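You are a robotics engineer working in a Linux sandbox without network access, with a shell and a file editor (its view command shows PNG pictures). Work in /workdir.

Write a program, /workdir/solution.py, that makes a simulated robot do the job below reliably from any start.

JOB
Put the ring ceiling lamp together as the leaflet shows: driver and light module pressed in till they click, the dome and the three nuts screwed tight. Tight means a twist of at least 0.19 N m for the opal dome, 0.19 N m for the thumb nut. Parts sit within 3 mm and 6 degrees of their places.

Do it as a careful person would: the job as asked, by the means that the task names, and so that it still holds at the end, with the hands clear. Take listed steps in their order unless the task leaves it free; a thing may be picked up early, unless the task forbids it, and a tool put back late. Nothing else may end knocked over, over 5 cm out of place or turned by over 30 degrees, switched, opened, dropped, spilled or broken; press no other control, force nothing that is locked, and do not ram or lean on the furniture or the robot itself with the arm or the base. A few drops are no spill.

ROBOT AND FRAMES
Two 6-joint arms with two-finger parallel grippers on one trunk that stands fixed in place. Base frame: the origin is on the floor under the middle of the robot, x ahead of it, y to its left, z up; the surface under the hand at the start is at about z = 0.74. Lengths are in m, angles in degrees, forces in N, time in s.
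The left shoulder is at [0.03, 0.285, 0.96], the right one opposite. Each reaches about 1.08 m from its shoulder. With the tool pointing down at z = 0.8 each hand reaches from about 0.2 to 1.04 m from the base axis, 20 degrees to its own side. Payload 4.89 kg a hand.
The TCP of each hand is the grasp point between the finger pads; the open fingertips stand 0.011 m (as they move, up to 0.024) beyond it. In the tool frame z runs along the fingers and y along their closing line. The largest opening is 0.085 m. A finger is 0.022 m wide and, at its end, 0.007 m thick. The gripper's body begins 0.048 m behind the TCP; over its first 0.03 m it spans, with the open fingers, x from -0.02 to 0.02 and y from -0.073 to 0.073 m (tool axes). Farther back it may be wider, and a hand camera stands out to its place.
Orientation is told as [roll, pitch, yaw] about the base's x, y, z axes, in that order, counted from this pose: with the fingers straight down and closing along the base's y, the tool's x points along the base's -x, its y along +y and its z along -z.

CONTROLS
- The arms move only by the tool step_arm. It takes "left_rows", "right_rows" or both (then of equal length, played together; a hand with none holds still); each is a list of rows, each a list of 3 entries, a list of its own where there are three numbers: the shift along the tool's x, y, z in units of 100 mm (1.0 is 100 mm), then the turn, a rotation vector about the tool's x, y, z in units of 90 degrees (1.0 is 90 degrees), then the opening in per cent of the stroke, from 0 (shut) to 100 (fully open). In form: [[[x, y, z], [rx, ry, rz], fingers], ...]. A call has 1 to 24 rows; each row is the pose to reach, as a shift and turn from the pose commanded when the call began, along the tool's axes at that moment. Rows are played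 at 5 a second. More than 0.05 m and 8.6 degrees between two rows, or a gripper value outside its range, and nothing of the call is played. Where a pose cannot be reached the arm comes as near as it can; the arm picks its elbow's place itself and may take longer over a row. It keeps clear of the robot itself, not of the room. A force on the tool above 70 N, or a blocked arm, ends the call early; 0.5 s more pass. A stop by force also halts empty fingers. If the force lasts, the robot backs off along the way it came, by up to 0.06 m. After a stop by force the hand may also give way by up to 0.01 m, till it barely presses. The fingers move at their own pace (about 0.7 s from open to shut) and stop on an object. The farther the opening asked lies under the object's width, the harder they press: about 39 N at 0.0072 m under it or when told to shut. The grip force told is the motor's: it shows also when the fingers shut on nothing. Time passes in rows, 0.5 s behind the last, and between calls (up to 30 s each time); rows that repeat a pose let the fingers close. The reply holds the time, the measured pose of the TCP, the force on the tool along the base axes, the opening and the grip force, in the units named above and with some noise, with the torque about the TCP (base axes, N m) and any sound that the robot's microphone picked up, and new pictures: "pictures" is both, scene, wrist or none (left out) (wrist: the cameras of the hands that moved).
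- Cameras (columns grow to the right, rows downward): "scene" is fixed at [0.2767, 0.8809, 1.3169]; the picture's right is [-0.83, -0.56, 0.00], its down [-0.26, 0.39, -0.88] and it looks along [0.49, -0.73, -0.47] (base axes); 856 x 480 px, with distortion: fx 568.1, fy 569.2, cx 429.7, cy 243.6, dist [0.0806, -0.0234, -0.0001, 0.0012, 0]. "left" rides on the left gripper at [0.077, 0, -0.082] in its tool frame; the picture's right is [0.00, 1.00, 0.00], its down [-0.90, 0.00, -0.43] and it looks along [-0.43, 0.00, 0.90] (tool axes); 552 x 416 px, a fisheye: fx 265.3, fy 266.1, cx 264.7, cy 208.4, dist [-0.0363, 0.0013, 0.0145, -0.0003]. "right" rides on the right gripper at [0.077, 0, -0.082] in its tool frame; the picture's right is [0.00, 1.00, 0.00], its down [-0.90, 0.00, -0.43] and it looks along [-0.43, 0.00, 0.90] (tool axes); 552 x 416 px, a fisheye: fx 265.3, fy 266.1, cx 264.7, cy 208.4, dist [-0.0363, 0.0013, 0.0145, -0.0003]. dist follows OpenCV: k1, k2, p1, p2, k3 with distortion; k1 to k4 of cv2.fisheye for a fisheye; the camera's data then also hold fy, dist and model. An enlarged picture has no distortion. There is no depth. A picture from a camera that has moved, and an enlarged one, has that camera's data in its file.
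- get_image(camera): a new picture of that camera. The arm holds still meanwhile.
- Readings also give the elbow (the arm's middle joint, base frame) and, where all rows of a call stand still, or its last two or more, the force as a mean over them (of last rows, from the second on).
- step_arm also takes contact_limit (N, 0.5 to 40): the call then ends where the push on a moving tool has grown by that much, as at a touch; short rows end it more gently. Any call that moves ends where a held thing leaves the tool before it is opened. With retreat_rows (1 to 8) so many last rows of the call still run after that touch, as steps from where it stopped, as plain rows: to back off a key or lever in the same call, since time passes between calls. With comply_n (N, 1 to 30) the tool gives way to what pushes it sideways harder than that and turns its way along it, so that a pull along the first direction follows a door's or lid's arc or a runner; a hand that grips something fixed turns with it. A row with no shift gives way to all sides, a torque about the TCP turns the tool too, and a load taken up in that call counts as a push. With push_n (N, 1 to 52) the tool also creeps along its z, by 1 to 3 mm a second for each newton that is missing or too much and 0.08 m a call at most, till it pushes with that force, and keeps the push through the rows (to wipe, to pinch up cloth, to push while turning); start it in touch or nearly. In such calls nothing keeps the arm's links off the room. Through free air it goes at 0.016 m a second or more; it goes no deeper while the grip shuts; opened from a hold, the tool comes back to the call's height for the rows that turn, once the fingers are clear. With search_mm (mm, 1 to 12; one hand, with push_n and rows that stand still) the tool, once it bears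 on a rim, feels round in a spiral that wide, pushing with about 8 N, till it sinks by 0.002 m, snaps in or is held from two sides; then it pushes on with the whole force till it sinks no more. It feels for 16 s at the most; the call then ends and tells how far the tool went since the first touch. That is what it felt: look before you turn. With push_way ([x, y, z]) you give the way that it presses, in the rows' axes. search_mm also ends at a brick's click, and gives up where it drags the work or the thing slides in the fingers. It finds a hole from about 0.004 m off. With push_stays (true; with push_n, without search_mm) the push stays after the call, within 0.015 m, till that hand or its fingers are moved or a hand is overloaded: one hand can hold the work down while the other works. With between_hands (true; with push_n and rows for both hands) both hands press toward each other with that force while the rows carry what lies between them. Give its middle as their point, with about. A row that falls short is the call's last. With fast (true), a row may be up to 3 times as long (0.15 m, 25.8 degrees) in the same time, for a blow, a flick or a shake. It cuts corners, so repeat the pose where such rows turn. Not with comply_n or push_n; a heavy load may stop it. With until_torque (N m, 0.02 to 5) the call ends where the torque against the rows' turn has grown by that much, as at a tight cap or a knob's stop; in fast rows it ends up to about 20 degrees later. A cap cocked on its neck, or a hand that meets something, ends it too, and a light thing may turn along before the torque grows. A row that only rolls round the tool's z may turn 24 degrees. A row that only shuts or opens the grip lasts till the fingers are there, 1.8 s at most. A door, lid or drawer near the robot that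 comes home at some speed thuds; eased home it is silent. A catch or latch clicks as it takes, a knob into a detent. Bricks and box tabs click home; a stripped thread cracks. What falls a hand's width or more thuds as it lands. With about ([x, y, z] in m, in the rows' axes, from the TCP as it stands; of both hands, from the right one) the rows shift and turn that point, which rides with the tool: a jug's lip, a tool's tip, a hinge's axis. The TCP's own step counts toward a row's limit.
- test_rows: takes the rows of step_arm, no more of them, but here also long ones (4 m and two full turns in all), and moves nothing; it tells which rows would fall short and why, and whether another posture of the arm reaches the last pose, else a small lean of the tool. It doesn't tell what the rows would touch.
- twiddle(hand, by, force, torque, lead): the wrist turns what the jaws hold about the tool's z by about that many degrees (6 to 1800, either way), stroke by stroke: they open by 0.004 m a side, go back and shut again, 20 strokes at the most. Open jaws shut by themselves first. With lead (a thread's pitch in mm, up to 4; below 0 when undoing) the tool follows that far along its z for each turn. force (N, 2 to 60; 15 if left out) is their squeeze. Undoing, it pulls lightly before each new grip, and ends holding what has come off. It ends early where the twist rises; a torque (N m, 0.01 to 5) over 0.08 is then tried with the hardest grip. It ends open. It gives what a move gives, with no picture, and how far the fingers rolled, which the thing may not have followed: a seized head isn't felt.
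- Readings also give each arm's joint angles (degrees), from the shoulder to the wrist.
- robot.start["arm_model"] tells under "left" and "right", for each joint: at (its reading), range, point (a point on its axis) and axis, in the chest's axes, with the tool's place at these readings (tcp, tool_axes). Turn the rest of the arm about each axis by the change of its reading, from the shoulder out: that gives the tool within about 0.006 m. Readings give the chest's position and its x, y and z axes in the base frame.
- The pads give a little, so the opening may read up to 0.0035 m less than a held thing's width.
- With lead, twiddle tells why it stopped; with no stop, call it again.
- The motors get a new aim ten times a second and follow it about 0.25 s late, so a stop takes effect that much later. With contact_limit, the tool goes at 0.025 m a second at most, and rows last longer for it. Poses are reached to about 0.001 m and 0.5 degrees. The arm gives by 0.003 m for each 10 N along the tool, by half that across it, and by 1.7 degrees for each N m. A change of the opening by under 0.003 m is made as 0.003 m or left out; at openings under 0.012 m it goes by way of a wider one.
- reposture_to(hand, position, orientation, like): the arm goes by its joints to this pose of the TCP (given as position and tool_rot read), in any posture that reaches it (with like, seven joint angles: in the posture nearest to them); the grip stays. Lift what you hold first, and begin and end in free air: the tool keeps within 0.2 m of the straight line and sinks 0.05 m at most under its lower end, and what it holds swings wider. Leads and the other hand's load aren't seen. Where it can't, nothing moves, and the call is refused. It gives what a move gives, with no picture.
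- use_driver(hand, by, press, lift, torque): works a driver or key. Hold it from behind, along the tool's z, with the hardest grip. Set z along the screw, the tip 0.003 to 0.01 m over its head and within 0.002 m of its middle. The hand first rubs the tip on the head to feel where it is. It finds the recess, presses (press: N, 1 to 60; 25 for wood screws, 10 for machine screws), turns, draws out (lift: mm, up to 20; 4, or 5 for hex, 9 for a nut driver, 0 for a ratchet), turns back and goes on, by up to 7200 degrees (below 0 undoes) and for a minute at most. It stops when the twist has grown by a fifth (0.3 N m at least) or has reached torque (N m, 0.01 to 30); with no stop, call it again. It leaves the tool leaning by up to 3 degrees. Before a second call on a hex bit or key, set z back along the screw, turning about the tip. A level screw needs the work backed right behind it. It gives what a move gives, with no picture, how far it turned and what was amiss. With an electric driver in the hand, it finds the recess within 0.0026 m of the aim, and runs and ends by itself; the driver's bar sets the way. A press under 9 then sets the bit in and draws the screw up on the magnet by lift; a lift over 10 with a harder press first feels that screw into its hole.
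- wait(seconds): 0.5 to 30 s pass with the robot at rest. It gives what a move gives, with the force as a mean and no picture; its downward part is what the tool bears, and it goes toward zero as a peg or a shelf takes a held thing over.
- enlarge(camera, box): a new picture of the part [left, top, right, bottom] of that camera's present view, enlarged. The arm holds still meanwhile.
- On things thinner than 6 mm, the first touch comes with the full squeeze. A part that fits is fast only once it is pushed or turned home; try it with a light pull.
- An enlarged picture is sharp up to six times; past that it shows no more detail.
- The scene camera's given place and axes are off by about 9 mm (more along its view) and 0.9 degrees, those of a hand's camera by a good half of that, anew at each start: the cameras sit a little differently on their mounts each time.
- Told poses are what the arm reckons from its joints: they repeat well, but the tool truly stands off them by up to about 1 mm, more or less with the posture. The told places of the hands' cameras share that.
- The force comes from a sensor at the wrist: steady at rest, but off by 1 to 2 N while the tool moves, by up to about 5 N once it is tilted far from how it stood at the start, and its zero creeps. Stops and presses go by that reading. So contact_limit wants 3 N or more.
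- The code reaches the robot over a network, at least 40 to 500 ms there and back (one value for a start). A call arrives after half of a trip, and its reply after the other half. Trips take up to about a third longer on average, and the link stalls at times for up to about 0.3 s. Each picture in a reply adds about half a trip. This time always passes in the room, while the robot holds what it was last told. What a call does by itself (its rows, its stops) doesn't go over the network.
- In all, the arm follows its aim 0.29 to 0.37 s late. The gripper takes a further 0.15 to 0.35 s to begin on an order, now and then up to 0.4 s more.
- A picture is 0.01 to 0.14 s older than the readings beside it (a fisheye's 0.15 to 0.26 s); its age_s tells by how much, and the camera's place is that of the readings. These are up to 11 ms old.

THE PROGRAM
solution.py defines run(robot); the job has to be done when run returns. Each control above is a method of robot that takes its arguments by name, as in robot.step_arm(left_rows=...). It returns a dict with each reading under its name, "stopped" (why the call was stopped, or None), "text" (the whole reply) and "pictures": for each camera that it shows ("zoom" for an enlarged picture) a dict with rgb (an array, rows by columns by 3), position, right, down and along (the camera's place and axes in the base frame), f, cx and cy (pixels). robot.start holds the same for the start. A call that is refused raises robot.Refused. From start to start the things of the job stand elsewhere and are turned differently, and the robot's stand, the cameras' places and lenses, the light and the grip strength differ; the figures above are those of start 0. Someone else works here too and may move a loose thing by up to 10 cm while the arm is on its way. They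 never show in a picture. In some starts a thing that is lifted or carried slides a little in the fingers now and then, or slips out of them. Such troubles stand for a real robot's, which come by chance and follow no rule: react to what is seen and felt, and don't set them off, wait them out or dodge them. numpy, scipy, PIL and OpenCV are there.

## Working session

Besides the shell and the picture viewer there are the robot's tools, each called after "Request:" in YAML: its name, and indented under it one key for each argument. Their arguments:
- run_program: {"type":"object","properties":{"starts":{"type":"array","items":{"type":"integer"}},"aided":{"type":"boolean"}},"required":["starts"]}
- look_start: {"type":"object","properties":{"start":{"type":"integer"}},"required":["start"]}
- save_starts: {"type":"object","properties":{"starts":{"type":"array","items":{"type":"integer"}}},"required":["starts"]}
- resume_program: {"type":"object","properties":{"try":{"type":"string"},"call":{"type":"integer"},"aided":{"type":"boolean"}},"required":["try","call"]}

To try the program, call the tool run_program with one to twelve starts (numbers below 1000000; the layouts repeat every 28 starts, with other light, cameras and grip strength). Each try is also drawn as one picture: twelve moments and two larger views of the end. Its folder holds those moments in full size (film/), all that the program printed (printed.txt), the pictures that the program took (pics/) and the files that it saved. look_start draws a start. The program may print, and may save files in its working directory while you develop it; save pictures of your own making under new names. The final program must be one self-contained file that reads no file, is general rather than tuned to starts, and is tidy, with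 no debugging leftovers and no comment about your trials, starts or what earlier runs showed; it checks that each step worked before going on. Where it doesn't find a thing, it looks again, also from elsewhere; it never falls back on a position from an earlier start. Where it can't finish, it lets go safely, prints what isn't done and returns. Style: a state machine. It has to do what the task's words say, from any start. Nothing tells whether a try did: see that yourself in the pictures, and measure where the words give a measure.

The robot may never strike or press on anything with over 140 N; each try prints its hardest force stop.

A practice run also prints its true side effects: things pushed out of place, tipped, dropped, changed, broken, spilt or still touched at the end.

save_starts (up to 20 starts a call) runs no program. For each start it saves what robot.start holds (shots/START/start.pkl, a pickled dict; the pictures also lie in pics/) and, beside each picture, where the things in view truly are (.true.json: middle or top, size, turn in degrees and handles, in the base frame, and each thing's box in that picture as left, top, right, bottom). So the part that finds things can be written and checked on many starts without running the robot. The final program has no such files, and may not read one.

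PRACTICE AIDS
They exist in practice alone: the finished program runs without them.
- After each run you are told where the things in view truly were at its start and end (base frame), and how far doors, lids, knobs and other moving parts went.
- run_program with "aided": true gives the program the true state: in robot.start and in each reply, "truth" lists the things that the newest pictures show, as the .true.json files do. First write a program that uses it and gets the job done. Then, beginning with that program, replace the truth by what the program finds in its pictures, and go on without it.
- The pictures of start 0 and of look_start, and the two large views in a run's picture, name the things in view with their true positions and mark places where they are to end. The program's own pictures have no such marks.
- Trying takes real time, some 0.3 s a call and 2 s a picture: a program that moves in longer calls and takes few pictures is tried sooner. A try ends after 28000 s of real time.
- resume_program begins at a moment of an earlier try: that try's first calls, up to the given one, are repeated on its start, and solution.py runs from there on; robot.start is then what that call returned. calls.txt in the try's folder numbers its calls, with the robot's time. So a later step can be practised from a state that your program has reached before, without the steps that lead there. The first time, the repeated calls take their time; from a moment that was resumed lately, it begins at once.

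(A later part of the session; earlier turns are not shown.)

```bash
cd /workdir; for a in 58:496:506 60:160:167 61:85:92 67:55:64 69:55:63; do IFS=: read s b c <<< "$a"; echo == $s; grep -B6 -A2 "^c$c .* LOOK" runs/030_start$s/log.txt | sed 's/l-*0.0,-*0.0//g; s/cpu[0-9]* //' | cut -c1-140 | grep -v CHOOSE | tail -7; done; grep -B3 -A9 "^c284 " runs/030_start60/log.txt | cut -c1-130
```

```text
== 58
     f092 pic496 identify sleeve on its side (716.6 252.3 739.8  y119.9) sh 0.88 n 80 next 
c496 t886 PICK sleeve w85.3
     grasp ('left', '(716.4 252.7 773.5  y-60.1)', 0.018, False, 'roll -57 stretch 0.568')
     f093 pic499 spot sleeve on its side (717.1 252.2 739.7  y119.9) sh 0.88 n 80
c506 t905 LOOK sleeve w34.0 [sleeve on its side (717.1 252.2 739.7  y119.9)]
     f094 pic511 identify sleeve on its side (713.5 249.3 739.8  y120.2) sh 0.84 n 80 next 
c511 t911 PICK sleeve w84.8
== 60
c155 t283 LOOK light module w85.3 [light module (611.5 -20.0 740.0  y0.0)]
     f030 pic159 identify light module (611.8 -20.6 739.9  y-0.0) sh 0.97 n 116 next light module on its head 0.67
c159 t287 PICK light module w85.3
     grasp ('left', '(611.8 -20.6 777.4  y-30.0)', 0.04, True, 'roll -2 stretch 0.597')
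     f031 pic162 spot light module (611.6 -20.3 740.1 l0.0,0.1 y0.7) sh 0.99 n 116
c167 t303 LOOK light module w56.1 [light module (611.6 -20.3 740.1 l0.0,0.1 y0.7)]
c171 t308 LOOK light module w84.8 [light module (698.6 -31.7 740.0  y0.0)]
== 61
c87 t174 PICK cover plate w85.2
     grasp ('left', '(768.0 452.6 771.9  y52.7)', 0.011, False, 'roll 40 stretch 0.600')
     f016 pic90 spot small ring (843.9 394.4 739.2  y16.5) sh 0.83 n 235
     c92 l con6 p[768.6, 451.6, 786.5] F[0.0, 0.2, 2.1] T[0.03, -0.04, 0.0] w28.8 g0 row 10: CONTACT 
c92 t184 LOOK cover plate w28.8 [small ring (843.9 394.4 739.2  y16.5) aside]
     f017 pic96 identify small ring (875.6 467.6 739.5  y15.1) sh 0.88 n 227 next 
c96 t190 PICK cover plate w85.2
== 67
c47 t94 LOOK driver w85.1 [driver (928.2 51.8 740.0  y75.0)]
     f007 pic53 identify driver (927.2 53.1 740.1  y80.0) sh 0.99 n 90 next driver on its head 1.00
c53 t105 PICK driver w85.1
     grasp ('right', '(925.2 42.2 772.9 l34.5,-6.1 y-100.0)', 0.032, False, 'roll -117 stretch 0.796')
     f008 pic60 spot driver (928.2 52.0 740.5  y79.9) sh 1.00 n 90
c64 t133 LOOK driver w47.7 [driver (928.2 52.0 740.5  y79.9)]
c70 t148 LOOK driver w85.1 [driver (948.0 118.7 740.0  y75.0)]
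== 69
c48 t114 LOOK driver w85.2 [driver (602.1 150.2 740.0  y60.0)]
     f007 pic53 identify driver (598.3 156.6 740.2  y62.4) sh 0.99 n 90 next driver on its head 1.00, light module on its side 0.55, driver 
c53 t125 PICK driver w85.2
     grasp ('left', '(598.3 156.6 766.5  y-27.6)', 0.066, True, 'roll -14 stretch 0.488')
     f008 pic56 spot driver (598.7 156.8 740.6  y62.4) sh 1.00 n 90
c63 t147 LOOK driver w82.8 [driver (598.7 156.8 740.6  y62.4)]
c67 t153 LOOK driver w85.2 [driver (652.2 162.1 740.0  y45.0)]
c277 t495 cpu45 REGRIP dome turned 439 w57.5
c283 t506 cpu45 TIGHTEN dome turned 439 w58.0
     c284 l pus5,unt0.25 p[800.7, 62.6, 809.6] F[-0.6, 0.5, 4.7] T[-0.04, 0.11, 0.08] w58.0 g22  
c284 t510 cpu45 REGRIP dome turned 484 w58.0
c294 t524 cpu45 TURN dome turned 484 w58.0
     c295 l pus6,unt0.19 p[800.7, 62.4, 810.0] F[-0.9, 0.3, 1.4] T[-0.08, -0.01, -0.23] w58.0 g22 row 7: TORQUE 
c295 t526 cpu45 REGRIP dome turned 527 w58.0
c304 t539 cpu45 TIGHTEN dome turned 527 w57.1
     c305 l pus5,unt0.25 p[800.9, 62.3, 810.1] F[0.4, 0.1, 0.8] T[-0.04, 0.02, -0.29] w57.1 g21 row 4: TORQUE 
     c306 l pus5 p[801.0, 62.4, 810.0] F[-0.9, 0.3, 4.5] T[-0.05, 0.06, 0.37] w57.1 g22  
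c306 t542 cpu45 RELEASE dome turned 541 w57.1
c309 t548 cpu45 INSPECT dome turned 541 w64.0
     f050 pic312 spot lamp (800.4 63.3 740.1 l0.0,0.0 y-92.8) sh 0.86 n 306
```

```bash
cd /workdir; wc -l src/*.py; ls; ls dev
```

```text
  111 src/a_head.py
  412 src/b_shapes.py
  327 src/c_view.py
  167 src/d_find.py
  193 src/e_hand.py
  184 src/f_bench.py
  569 src/g_job.py
 1963 total
G0.pkl
G0_cam.pkl
ba0.py
ba1.py
build.sh
dev
e1.py
e2.py
e3.py
ed.py
edge0.py
kin.py
lay.py
lib0.py
log.txt
mo.py
mont.py
off.py
pics
resume.txt
runs
shots
sl.py
solution.py
src
start0
stop.txt
t.py
t2.py
t3.py
t4.py
t5.py
t6.py
t7.py
tq.py
tt.py
v
vis0.py
common.py
e4.py
e5.py
e6.py
e6b.py
e7.py
e8.py
trace.py
x1.py
x2.py
x3.py
x4.py
x5.py
x6.py
```

```bash
cd /workdir; cat src/a_head.py src/b_shapes.py src/c_view.py
```

```text
"""Assemble the ring ceiling lamp as its leaflet shows.

The left hand builds the lamp; the right hand brings parts that lie beyond the left one's reach.
Every part is found with the hand cameras, by laying a model of its edges over the picture.
Lengths are in metres and angles in degrees, unless a name says otherwise.
"""
import collections
import copy
import enum
import itertools

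import cv2
import numpy as np
from scipy import ndimage
from scipy.spatial.transform import Rotation

UP = np.array([0.0, 0.0, 1.0])
DOWN = np.diag([-1.0, 1.0, -1.0])               # the tool's axes with the fingers straight down
CAMERA_AT = np.array([0.077, 0.0, -0.082])      # a hand's camera in its tool frame
CAMERA_AXES = Rotation.from_euler("y", -25.5, degrees=True).as_matrix() @ np.array(
    [[0.0, -1.0, 0.0], [1.0, 0.0, 0.0], [0.0, 0.0, 1.0]])


# ---------------------------------------------------------------------------------------------
# Poses
# ---------------------------------------------------------------------------------------------

def turn(vector):
    """The rotation matrix of a rotation vector in degrees."""
    return Rotation.from_rotvec(np.array(vector, float), degrees=True).as_matrix()


def turn_of(matrix):
    return Rotation.from_matrix(matrix).as_rotvec(degrees=True)


def spin(angle):
    return turn([0.0, 0.0, angle])


def heading(angle):
    return np.array([np.cos(np.radians(angle)), np.sin(np.radians(angle)), 0.0])


def bearing(vector):
    return float(np.degrees(np.arctan2(vector[1], vector[0])))


def wrap(angle, period=360.0):
    return (angle + period / 2) % period - period / 2


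def unit(vectors):
    return vectors / (np.linalg.norm(vectors, axis=-1, keepdims=True) + 1e-12)


def apart(a, b):
    """The level distance between two points."""
    return float(np.hypot(a[0] - b[0], a[1] - b[1]))


def lean_of(axis):
    """The smallest rotation vector that takes the vertical to this axis."""
    across = np.cross(UP, axis)
    return unit(across) * np.degrees(np.arctan2(np.linalg.norm(across), axis[2]))


def lattice(reach, step, axes=np.eye(3)[:2]):
    """Shifts that cover a square spanned by two axes."""
    line_up = np.arange(-reach, reach + step / 2, step)
    return np.array(list(itertools.product(line_up, line_up))) @ axes


class Pose:
    """A place and a turn; `a @ b` chains two of them."""

    def __init__(self, p=(0.0, 0.0, 0.0), R=None):
        self.p = np.array(p, float)
        self.R = np.eye(3) if R is None else R

    def __matmul__(self, other):
        return Pose(self.R @ other.p + self.p, self.R @ other.R)

    def inverse(self):
        return Pose(-self.p @ self.R, self.R.T)

    def out(self, points):
        return np.asarray(points) @ self.R.T + self.p

    def into(self, points):
        return (np.asarray(points) - self.p) @ self.R

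    def shifted(self, by):
        return Pose(self.p + by, self.R)

    def turned(self, vector, about=None):
        """The pose turned by a rotation vector about a point, its own origin if left out."""
        about = self.p if about is None else about
        return Pose(about + turn(vector) @ (self.p - about), turn(vector) @ self.R)

    def at_height(self, z):
        return Pose([self.p[0], self.p[1], z], self.R)

    @property
    def tilt(self):
        return float(np.linalg.norm(lean_of(self.R[:, 2])))

    @property
    def yaw(self):
        return bearing((turn(-lean_of(self.R[:, 2])) @ self.R)[:, 0])


# ---------------------------------------------------------------------------------------------
# The parts' shapes. Each has its origin in the middle of its foot.
# ---------------------------------------------------------------------------------------------

GREY, BRASS, ANY = 0, 1, 2      # what changes at an edge: brightness, yellowness or either
NEAR, FAR, ALL = 1, -1, 0       # the half of a circle that makes an edge, seen from the camera

STUD_CIRCLE, STUD_RADIUS, STUD_TOP = 0.0662, 0.003, 0.112
STUD_ANGLES = (90.0, 210.0, 330.0)
STUDS = [STUD_CIRCLE * heading(angle) for angle in STUD_ANGLES]
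WINDOWS = range(30, 360, 60)    # the hand's yaws at which its knuckles pass between the studs
MIDDLE = np.zeros(3)
PAD = 0.004                     # how far behind the fingertips a grip's place lies


def edge_rows(points, tangents, outward, channel, sign, keyed):
    """Edge points as rows: point, tangent, outward direction, channel, sign, keyed.

    The sign tells whether the channel rises (1) or falls (-1) outward, or either (0).
    Keyed edges are those that tell how the part is turned about its axis.
    """
    count = len(points)
    return np.c_[points, np.broadcast_to(tangents, (count, 3)), np.broadcast_to(outward, (count, 3)),
                 np.tile([channel, sign, keyed], (count, 1))]


def circle(eye, centre, radius, z, count, half, channel, sign):
    angles = (np.arange(count) + 0.5) * 2 * np.pi / count
    outward = np.c_[np.cos(angles), np.sin(angles), np.zeros(count)]
    points = centre + radius * outward + z * UP
    rows = edge_rows(points, np.cross(UP, outward), outward, channel, sign, centre.any())
    return rows if half == ALL else rows[half * np.sum(unit(eye - points) * outward, 1) > 0.03]


def flanks(eye, centre, radius, low, high, count, channel, sign):
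    """The two sides of an upright cylinder."""
    spread = np.degrees(np.arccos(min(radius / max(apart(eye, centre), 1e-6), 1.0)))
    rows = []
    for side in (1, -1):
        outward = heading(bearing(eye - centre) + side * spread)
        points = centre + radius * outward + np.linspace(low, high, count)[:, None] * UP
        rows.append(edge_rows(points, UP, outward, channel, sign, centre.any()))
    return np.vstack(rows)[:2 * count * (apart(eye, centre) > 0.2 * (eye[2] - high) + radius)]


def line(start, end, outward, count, channel, sign):
    return edge_rows(np.linspace(start, end, count), unit(np.subtract(end, start)), outward, channel, sign, True)


def outline(eye, cloud, count, channel, sign):
    """The outline of the convex body that a cloud of points spans."""
    middle = cloud.mean(0)
    seen = (cloud - eye) @ turn(lean_of(unit(middle - eye)))
    flat = (seen[:, :2] / seen[:, 2:]).astype(np.float32)
    order = cv2.convexHull(flat, returnPoints=False)[:, 0]
    order = np.r_[order, order[0]]
    run = np.r_[0, np.cumsum(np.linalg.norm(np.diff(flat[order], axis=0), axis=1))]
    stops = (np.arange(count) + 0.5) * run[-1] / count
    k = np.searchsorted(run, stops) - 1
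    chords = cloud[order[k + 1]] - cloud[order[k]]
    points = cloud[order[k]] + chords * ((stops - run[k]) / (run[k + 1] - run[k]))[:, None]
    return edge_rows(points, unit(chords), unit(points - middle), channel, sign, False)


def lathe(profile, sides=48):
    angles = np.arange(sides) * 2 * np.pi / sides
    return np.vstack([np.c_[r * np.cos(angles), r * np.sin(angles), np.full(sides, z)] for r, z in profile])


class Shape:
    """What the eye and the hand need to know of a part.

    tubes: upright tubes that enclose it; blinds: those that can hide its own edges;
    width: where it is gripped; tips: how high above its foot the fingertips go then;
    slack: how much wider the fingers open to let go of it in the lamp;
    period: the least turn about its axis after which it looks the same, 0 if it is round;
    face: the height at which most of it shows from above; topple: how far its axis leans when it lies on its side;
    marked: whether a label, a spot or a hole tells its top (1) or its underside (-1) from the other face;
    patch: half the length and width of a patch around that mark, and the channel in which it shows;
    proof: the share of its edges that has to be found to be sure of it;
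    frame: the part's own pose in this shape's frame.
    """
    name, radius, height, width, tips, period = "", 0.0, 0.0, 0.0, 0.0, 0.0
    colour, face, slack, topple, marked, patch, blinds, frame = GREY, 0.012, 0.011, 90.0, 0, (), (), Pose()

    @property
    def part(self):
        """The same part standing upright."""
        return self

    @property
    def wheel(self):
        """Whether it is one of the large round parts."""
        return self.radius > 0.05

    @property
    def proof(self):
        return 0.55 if self.wheel else 0.7 if self.colour == BRASS else 0.8

    @property
    def tubes(self):
        return [(MIDDLE, -1.0, self.radius, 0.0, self.height)]

    def pinches(self, final):
        """The place, the hand's yaw and the width of each way to take it. Only `final` ones fit into the lamp."""
        return [(MIDDLE, yaw, self.width) for yaw in range(0, 360, 15)]

    def grips(self, final, lean):
        """The same with the tool leaning either way about its closing line: pads' place, yaw, tilt and width."""
        tips = self.tips if final else min(self.tips, 0.008) + 0.01 * np.sin(np.radians(lean))
        return [(place + (tips + PAD * np.cos(np.radians(lean))) * UP, yaw, tilt, width)
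                for place, yaw, width in self.pinches(final) for tilt in {lean, -lean}]

    def bounds(self, margin):
        return lathe([(self.radius + margin, 0.0), (self.radius + margin, self.height)], 12)

    def bears_mark(self, shade):
        """Whether a face shows the mark; `shade` reads one of a picture's channels at points of that face."""
        length, width, channel = self.patch
        values = shade(lattice(1.0, 0.05) * [length, width, 0.0], channel).reshape(41, 41)
        return np.std(ndimage.gaussian_filter(values, 1.0) - ndimage.gaussian_filter(values, 4.0)) > 0.055


class Canopy(Shape):
    name, radius, height, period = "canopy", 0.0852, STUD_TOP, 360.0
    inner, floor, wall, boss, face = 0.0811, 0.005, 0.027, 0.0069, 0.014
    blinds = [(MIDDLE, inner, radius, 0.0, wall)] + [(stud, -1.0, 0.0069, 0.0, 0.0273) for stud in STUDS] + [
        (stud, -1.0, STUD_RADIUS, 0.0, STUD_TOP - 0.002) for stud in STUDS]
    tubes = [(MIDDLE, -1.0, radius, 0.0, 0.012)] + blinds

    def edges(self, eye):
        rows = [circle(eye, MIDDLE, self.radius, self.wall, 70, FAR, GREY, 1),
                circle(eye, MIDDLE, self.radius, 0.0, 70, NEAR, GREY, 1),
                circle(eye, MIDDLE, self.inner, self.wall, 70, NEAR, GREY, -1),
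                circle(eye, MIDDLE, self.inner, self.floor, 70, FAR, GREY, -1)]
        for stud in STUDS:
            rows += [flanks(eye, stud, self.boss, 0.008, 0.024, 4, GREY, 1),
                     circle(eye, stud, self.boss, self.floor, 12, NEAR, GREY, 1),
                     circle(eye, stud, self.boss, 0.0273, 12, FAR, GREY, 1)]
        return np.vstack(rows + [Clip().edges(eye), Studs(0.04).edges(eye)])


class Clip(Shape):
    """The walls on the canopy's floor that take the driver."""
    name, blinds = "clip", Canopy.blinds

    def edges(self, eye):
        rows = []
        for x, (wall, sign) in itertools.product((1, -1), ((0.0, 1), (0.0028, -1))):
            end, side = x * (0.0337 + wall), 0.0166 + wall
            rows.append(line((end, -0.012, 0.0116), (end, 0.012, 0.0116), (x, 0, 0), 5, GREY, sign))
            rows += [line((x * 0.018, y * side, 0.0116), (x * 0.03, y * side, 0.0116), (0, y, 0), 3, GREY, sign)
                     for y in (1, -1)]
        return np.vstack(rows)


class Studs(Shape):
    """The canopy's studs, from the height at which they are bare."""
    name, period = "studs", 120.0
    tip = lathe([(STUD_RADIUS, STUD_TOP - 0.004), (STUD_RADIUS, STUD_TOP - 0.0016), (0.0018, STUD_TOP)], 24)

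    def __init__(self, bare, studs=STUDS):
        self.bare, self.studs = bare, studs

    def edges(self, eye):
        rows = []
        for stud in self.studs:
            tip = outline(eye, self.tip + stud, 20, ANY, 0)
            count = int(6 + 120 * (STUD_TOP - self.bare))
            rows += [flanks(eye, stud, STUD_RADIUS, self.bare + 0.001, STUD_TOP - 0.002, count, ANY, 0),
                     tip[tip[:, 2] > STUD_TOP - 0.0017]]
        rows = np.vstack(rows)
        rows[:, -1] = 1
        return rows


class Driver(Shape):
    name, radius, height, width, tips, period = "driver", 0.036, 0.0202, 0.066, 0.009, 180.0
    marked, patch = 1, (0.026, 0.011, GREY)
    cloud = np.vstack([0.002 * lathe([(np.cos(t), np.sin(t)) for t in np.linspace(-1.5, 1.5, 5)], 12) + corner
                       for corner in itertools.product((-0.031, 0.031), (-0.014, 0.014), (0.002, 0.0182))])
    tubes = [(np.array([x, 0.0, 0.0]), -1.0, 0.02, 0.0, 0.0202) for x in (-0.019, 0.0, 0.019)]

    def pinches(self, final):
        return [(MIDDLE, yaw, self.width if yaw % 180 else 0.032) for yaw in range(90, 361, 180 if final else 90)]

    def edges(self, eye):
        rows = outline(eye, self.cloud, 90, ANY, 0)
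        rows[:, -1] = 1
        return rows


class Plate(Shape):
    name, radius, height, width, tips, period = "cover plate", 0.0852, 0.0165, 0.0492, 0.0037, 120.0
    thickness, bore, face = 0.0034, 0.0204, 0.002
    blinds = [(MIDDLE, bore, width / 2, thickness, height)]
    tubes = [(MIDDLE, -1.0, radius, 0.0, thickness)] + blinds

    def pinches(self, final):
        return [(MIDDLE, yaw, self.width) for yaw in WINDOWS] if final else super().pinches(final)

    def edges(self, eye):
        return np.vstack([circle(eye, MIDDLE, self.radius, self.thickness, 80, FAR, GREY, 1),
                          circle(eye, MIDDLE, self.radius, 0.0, 80, NEAR, GREY, 1),
                          circle(eye, MIDDLE, self.width / 2, self.height, 36, ALL, BRASS, -1),
                          circle(eye, MIDDLE, self.bore, self.height, 36, ALL, BRASS, 1)]
                         + [circle(eye, hole, 0.0036, self.thickness, 20, NEAR, GREY, -1) for hole in STUDS]
                         + [circle(eye, hole, 0.0036, 0.0, 14, FAR, GREY, -1) for hole in STUDS])


class Module(Shape):
    name, radius, height, width, tips = "light module", 0.02, 0.0234, 0.04, 0.015
    marked, patch = 1, (0.012, 0.012, BRASS)
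    cloud = lathe([(0.018, 0.0), (0.02, 0.002), (0.02, 0.022), (0.019, 0.023)])

    def edges(self, eye):
        rows = [outline(eye, self.cloud, 60, ANY, 0)]
        if unit(eye)[2] > 0.35:
            rows += [circle(eye, MIDDLE, 0.00905, self.height, 36, ALL, BRASS, -1),
                     circle(eye, MIDDLE, 0.01705, 0.023, 20, ALL, GREY, 0)]
        if unit(eye)[2] < -0.25:
            rows.append(circle(eye, MIDDLE, 0.018, 0.0, 30, ALL, ANY, 0))
        return np.vstack(rows)


class Dome(Shape):
    name, radius, height, width, tips, slack = "dome", 0.0292, 0.04, 0.058, 0.016, 0.006
    cloud = lathe([(0.0293, 0.0), (0.0292, 0.026), (0.0286, 0.0276), (0.0267, 0.0302), (0.0237, 0.0333),
                   (0.0197, 0.0362), (0.012, 0.0388), (0.002, 0.04)])

    def edges(self, eye):
        return outline(eye, self.cloud, 90, ANY, 0)


class Ring(Shape):
    height, width, tips, period = 0.0273, 0.011, 0.008, 120.0
    boss, boss_top, foot, face = 0.0077, 0.0218, 0.004, 0.018

    def __init__(self, name, radius):
        self.name, self.radius = name, radius
        self.inner, self.outer = radius - 0.0108, radius - 0.0018
< truncated lines 354-582 >
... Pose(tool_position, Rotation.from_matrix(axes @ CAMERA_AXES.T).as_matrix())
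        self.camera = self.tool @ mount
        self.opening = opening
        self.focal = np.array([picture["f"], picture.get("fy", picture["f"])])
        self.centre = np.array([picture["cx"], picture["cy"]])
        self.fisheye = np.array(picture["dist"]) if picture.get("model") == "fisheye" else None
        self.rgb = np.asarray(picture["rgb"], np.float32)
        self.size = np.array(self.rgb.shape[1::-1])
        grey = self.rgb.mean(2)
        logs = np.log(cv2.GaussianBlur(self.rgb, (0, 0), 0.7) + 25)
        self.channels = [np.log(grey + 25), (self.rgb[..., :2].mean(2) - self.rgb[..., 2]) / 100,
                         logs[..., :2].mean(2) - logs[..., 2]]
        self.cache = {}

    def project(self, points):
        local = self.camera.into(points)
        if self.fisheye is None:
            return local[..., :2] / np.maximum(local[..., 2:], 1e-3) * self.focal + self.centre
        off = np.linalg.norm(local[..., :2], axis=-1, keepdims=True) + 1e-12
        angle = np.arctan2(off, local[..., 2:])
        bent = angle * np.polyval(np.r_[self.fisheye[::-1], 1], angle ** 2)
        return local[..., :2] * bent / off * self.focal + self.centre

    def on_level(self, pixels, z):
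        """Where the rays of these pixels meet the level z."""
        flat = (np.asarray(pixels, float) - self.centre) / self.focal
        if self.fisheye is not None:
            angle = bent = np.linalg.norm(flat, axis=-1, keepdims=True) + 1e-12
            for _ in range(8):
                angle = bent / np.polyval(np.r_[self.fisheye[::-1], 1], angle ** 2)
            flat = flat * np.tan(np.minimum(angle, 1.5)) / bent
        rays = np.concatenate([flat, np.ones_like(flat[..., :1])], -1) @ self.camera.R.T
        return self.camera.p + rays * (z - self.camera.p[2]) / np.minimum(rays[..., 2:], -1e-6)

    def shows(self, points, others=()):
        """Which points lie in the picture, hidden neither by the gripper nor by other things."""
        pixels = self.project(points)
        seen = np.all((pixels > 4) & (pixels < self.size - 5), 1)
        seen &= unit(self.camera.into(points))[:, 2] > np.cos(np.radians(57))
        boxes = gripper_boxes(self.opening)[:-1] + np.array([[-0.001], [0.001]])
        seen &= ~behind_boxes(self.tool.into(points), self.tool.into(self.camera.p), boxes)
        for shape, pose in others:
            seen &= ~behind_tubes(pose.into(points), pose.into(self.camera.p), shape.tubes, 0.0008)
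        return seen

    def edges(self, shape, pose, others=()):
        """The shape's visible edge points, their normals across the line of sight, and their kinds."""
        eye = pose.into(self.camera.p)
        rows = shape.edges(eye)
        rows = rows[~behind_tubes(rows[:, :3], eye, shape.blinds, -0.0004)]
        rows = rows[self.shows(pose.out(rows[:, :3]), others)]
        normals = unit(np.cross(rows[:, 3:6], rows[:, :3] - eye))
        normals *= np.sign(np.sum(normals * rows[:, 6:9], 1))[:, None]
        return pose.out(rows[:, :3]), normals @ pose.R.T, rows[:, 9:]

    def slopes(self, pixels, kinds, blur):
        """How well each place along the rows of pixels (half a pixel apart) suits its kind of edge."""
        x, y = pixels[..., 0].astype(np.float32), pixels[..., 1].astype(np.float32)
        grey, brass, hue = (ndimage.gaussian_filter1d(
            cv2.remap(channel, x, y, cv2.INTER_LINEAR, borderMode=cv2.BORDER_REPLICATE),
            2 * blur, axis=1, order=1) * 5 * blur for channel in self.channels)
        return suits(grey, brass, hue, kinds[:, :1], kinds[:, 1:2])

    def gradients(self, blur):
        blur = round(2 * blur + 0.4) / 2
        if blur not in self.cache:
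            smooth = [cv2.GaussianBlur(channel, (0, 0), blur) for channel in self.channels]
            self.cache[blur] = [np.dstack(np.gradient(channel)[::-1]) * np.float32(2.5 * blur) for channel in smooth]
        return self.cache[blur]

    def match(self, shape, pose, others, window):
        """Seeks the picture's edge within `window` of each of the shape's edge points.

        Gives the points, their normals, how far along these the edges lie, the size of a pixel
        there, and whether an edge was found.
        """
        points, normals, kinds = self.edges(shape, pose, others)
        if not len(points):
            return points, normals, np.zeros(0), np.zeros(0), np.zeros(0, bool)
        pixel = 1e-4 / np.linalg.norm(self.project(points + 1e-4 * normals) - self.project(points), axis=1)
        span = np.maximum(window, 2 * pixel)
        reach = int(np.max(2 * span / pixel)) + 7
        offsets = np.arange(-reach, reach + 1) * pixel[:, None] / 2
        slope = self.slopes(self.project(points[:, None] + offsets[..., None] * normals[:, None]), kinds, 0.9)
        peaks = (slope >= np.roll(slope, 1, 1)) & (slope > np.roll(slope, -1, 1)) & (np.abs(offsets) < span[:, None])
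        merit = np.where(peaks, np.maximum(slope, 0) * (1 - 0.7 * (offsets / span[:, None]) ** 2), 0)
        rows, best = np.arange(len(points)), np.clip(merit.argmax(1), 1, 2 * reach - 1)
        before, top, after = (slope[rows, best + k] for k in (-1, 0, 1))
        shift = offsets[rows, best] + pixel * (before - after) / np.minimum(4 * (before - 2 * top + after), -1e-9)
        return points, normals, shift, pixel, merit[rows, best] > 0.035


def robust_weights(shift, pixel, found, window):
    noise = np.hypot(0.35 * pixel, 0.00008)
    return found / noise ** 2 / (1 + (shift / np.maximum(2 * noise, window / 2.5)) ** 2) ** 2


class Fit:
    """A shape's pose as the pictures show it, and the share of its edges that lie where they should."""

    def __init__(self, shape, pose, share, count, spread):
        self.shape, self.pose, self.share, self.count, self.spread = shape, pose, share, count, spread


NARROW = (0.003, 0.002, 0.0015, 0.001, 0.0007)     # how far from the shape an edge is sought, round by round
WIDE = (0.005, 0.004) + NARROW


def fit(views, shape, pose, play, others=(), frame=None, windows=NARROW):
    """Moves the shape until its edges lie on those of the pictures.

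    `play` tells how far it may be from `pose`: three shifts and three turns along the axes of `frame`.
    """
    frame = np.eye(3) if frame is None else frame
    stiffness = 1 / np.r_[play[:3], np.radians(play[3:])] ** 2
    moved = np.zeros(6)
    for window in windows:
        matches = [view.match(shape, pose, others, window) for view in views]
        points, normals, shift, pixel, found = (np.concatenate(column) for column in zip(*matches))
        levers = np.c_[normals @ frame, np.cross(points - pose.p, normals) @ frame]
        step = np.zeros(6)
        for _ in range(4):
            weights = robust_weights(shift - levers @ step, pixel, found, window) / 8
            normal = levers.T @ (levers * weights[:, None]) + np.diag(stiffness)
            step = np.linalg.solve(normal, levers.T @ (weights * shift) - stiffness * moved)
        moved += step
        pose = Pose(pose.p + frame @ step[:3], turn(np.degrees(frame @ step[3:])) @ pose.R)
    good = found & (np.abs(shift - levers @ step) < np.maximum(0.9 * pixel, 0.0004))
    return Fit(shape, pose, good.sum() / max(len(good), 12), len(good), np.sqrt(np.diag(np.linalg.inv(normal))))


def agreement(view, shape, pose, shifts, others=(), keyed=False, blur=0.0012):
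    """For each shift of the shape, how well the picture's edges follow its own, from 0 to 1."""
    points, normals, kinds = view.edges(shape, pose, others)
    if keyed:
        points, normals, kinds = (column[kinds[:, 2] > 0] for column in (points, normals, kinds))
    if len(points) < 6:
        return np.zeros(len(shifts))
    pixels = view.project(points + shifts[:, None]).astype(np.float32)
    across = view.project(points + 1e-4 * normals) - view.project(points)
    gradients = view.gradients(np.clip(blur * 1e4 * np.median(np.linalg.norm(across, axis=1)), 0.8, 6))
    grey, brass, hue = (np.sum(cv2.remap(gradient, pixels, None, cv2.INTER_LINEAR) * unit(across), -1)
                        for gradient in gradients)
    return np.clip(suits(grey, brass, hue, kinds[:, 0], kinds[:, 1]) / 0.3, -0.3, 1).mean(1)


def sweep(view, shape, poses, shifts, others=(), blur=0.0012, count=1):
    """Of all the poses, each shifted in all these ways, the `count` at different places that suit the picture best."""
    scores = np.array([agreement(view, shape, pose, shifts, others, blur=blur) for pose in poses])
    best = []
    while len(best) < count and np.isfinite(scores.max()):
        pose, shift = np.unravel_index(scores.argmax(), scores.shape)
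        best.append(poses[pose].shifted(shifts[shift]))
        scores[:, np.linalg.norm(shifts - shifts[shift], axis=1) < 2 * blur] = -np.inf
    return best


def best_turn(view, shape, pose, others=()):
    """The shape turned about its axis so that its keyed edges suit the picture best."""
    def best_of(poses, blur):
        return max(poses, key=lambda turned: agreement(view, shape, turned, np.zeros((1, 3)), others, True, blur)[0])

    pose = best_of([pose.turned(angle * UP) for angle in np.arange(0.0, shape.period, 2.0)], 0.0015)
    return best_of([pose.turned(angle * UP) for angle in np.arange(-2.0, 2.1, 0.5)], 0.001)


def spot(view, shape, pose, reach, others=(), turned=True, rise=0.0003):
    """The fit of a shape that stands within `reach` of the pose, maybe `turned` in any way about its axis."""
    def turns():
        period = shape.period if turned and not shape.wheel else 0.0
        return [pose.turned(angle * UP) for angle in np.arange(0.0, max(period, 1.0), 7.5)]

    if reach > 0.02:
        pose, reach = sweep(view, shape, turns(), lattice(reach, 0.003), others, 0.003)[0], 0.006
    poses = sweep(view, shape, turns(), lattice(reach, 0.0012), others, count=1 if shape.wheel else 6)
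    if turned and shape.wheel:
        poses = [best_turn(view, shape, pose, others) for pose in poses]
    fits = [fit([view], shape, pose, [0.003, 0.003, rise, 300 * rise, 300 * rise, 3.0], others) for pose in poses]
    return max(fits, key=lambda found: found.share)


def clip_turn(view, pose, others=()):
    """The canopy's pose, or that a third of a turn either way if the picture plainly shows its clip there."""
    def score(angle):
        return agreement(view, Clip(), pose.turned(angle * UP), MIDDLE[None], others, blur=0.0006)[0]

    return pose.turned(max((0.0, 120.0, -120.0), key=lambda angle: score(angle) - 0.2 * bool(angle)) * UP)


def mismarked(view, found):
    """Whether the fit has the part's marked face where a blank one shows, or the other way round."""
    part, pose = found.shape.part, found.pose @ found.shape.frame
    side = unit(pose.into(view.camera.p))[2]

    def shade(points, channel):
        pixels = view.project(pose.out(points + part.height * (side > 0) * UP))
        return ndimage.map_coordinates(view.channels[channel], pixels.T[::-1], order=1, mode="nearest")

    return bool(part.marked) and abs(side) > 0.3 and part.bears_mark(shade) != (side * part.marked > 0)


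def identify(view, shapes, place, reach, others):
    """The best fit at a place among these parts, be they upright or tipped over."""
    fits = [spot(view, shape, Pose(place), reach, others)
            for shape in shapes + [shape for shape in TIPPED if shape.part in shapes]]
    fits += [spot(view, found.shape, found.pose.turned(180.0 * UP), 0.0024, others, turned=False)
             for found in fits if found.shape in ON_SIDE]
    return max(fits, key=lambda found: found.share + 0.06 * (found.shape in shapes) - 0.3 * mismarked(view, found))


def spot_held(view, shape, held):
    """The fit of a gripped part, which may have slid between the pads or tipped about their line."""
    tool = view.tool
    play, windows = [0.002, 0.001, 0.002, 1.0, 1.5, 1.5], NARROW
    if shape.wheel:
        play, windows = [0.002, 0.002, 0.006, 3.0, 3.0, 1.5], WIDE
    pads = tool.out([0.0, 0.0, fingertip(view.opening) - PAD])
    poses = [(tool @ held).turned(angle * tool.R[:, 1], pads) for angle in np.arange(-21.0, 22.0, 3.0 / (1 + shape.wheel))]
    slid = sweep(view, shape, poses, lattice(0.0144, 0.0012, tool.R.T[::2]))[0]
    kept, slid = (fit([view], shape, pose, play, frame=tool.R, windows=windows) for pose in (tool @ held, slid))
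    return slid if slid.share > kept.share + 0.05 else kept


def first_sight(view, shape, pose, mount):
    """Tries places of the camera along its view; gives the one from which the thing fits best, and that fit."""
    tries = []
    for depth in np.arange(-0.03, 0.031, 0.006):
        view.camera = view.tool @ mount @ Pose(depth * UP)
        tries.append((mount @ Pose(depth * UP), spot(view, shape, pose, 0.04, rise=0.001)))
    return max(tries, key=lambda tried: tried[1].share)


def calibrate(views, shape, pose, mount):
    """Finds where the camera sits on the hand, from views of one thing taken with the hand turned differently.

    Gives the camera's pose in the tool frame and the thing's fit.
    """
    stiffness = 1 / np.r_[[0.008] * 3, np.radians([0.8] * 3), 0.02, 0.02, 0.0001, np.radians([0.1, 0.1, 5.0])] ** 2
    poses = []
    for view in views:
        view.camera = view.tool @ mount
        seen = spot(view, shape, pose, 0.04, turned=False).pose
        poses.append(fit([view], shape, seen, [0.006, 0.006, 0.012, 1, 1, 3], windows=WIDE).pose)
    moved = np.zeros(12)
    for window in (0.001, 0.002, 0.001, 0.0007):
        rows = []
        for view, seen in zip(views, poses):
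            points, normals, shift, pixel, found = view.match(shape, seen, (), min(window, 0.001))
            own = seen.into(points)
            rows.append((own, view.camera.into(points + normals * shift[:, None]), normals @ view.camera.R, pixel,
                         robust_weights(shift, pixel, found, 0.001)))
        for _ in range(4):
            normal, pull = np.diag(stiffness), -stiffness * moved
            for view, (own, edge, normals, pixel, weights) in zip(views, rows):
                camera = view.tool @ mount
                points, outward = pose.out(own), normals @ camera.R.T
                shift = np.sum((edge - camera.into(points)) * normals, 1)
                levers = np.c_[-normals, -np.cross(edge, normals), outward, np.cross(points - pose.p, outward)]
                normal = normal + levers.T @ (levers * weights[:, None]) / 8
                pull = pull + levers.T @ (weights * shift) / 8
            step = np.linalg.solve(normal, pull)
            moved += step
            mount = mount @ Pose(step[:3], turn(np.degrees(step[3:6])))
            pose = Pose(pose.p + step[6:9], turn(np.degrees(step[9:])) @ pose.R)
        poses = [pose] * len(views)
        for view in views:
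            view.camera = view.tool @ mount
    return mount, fit(views, shape, pose, [0.001] * 3 + [0.01, 0.01, 1], windows=(0.001, 0.0007))
```

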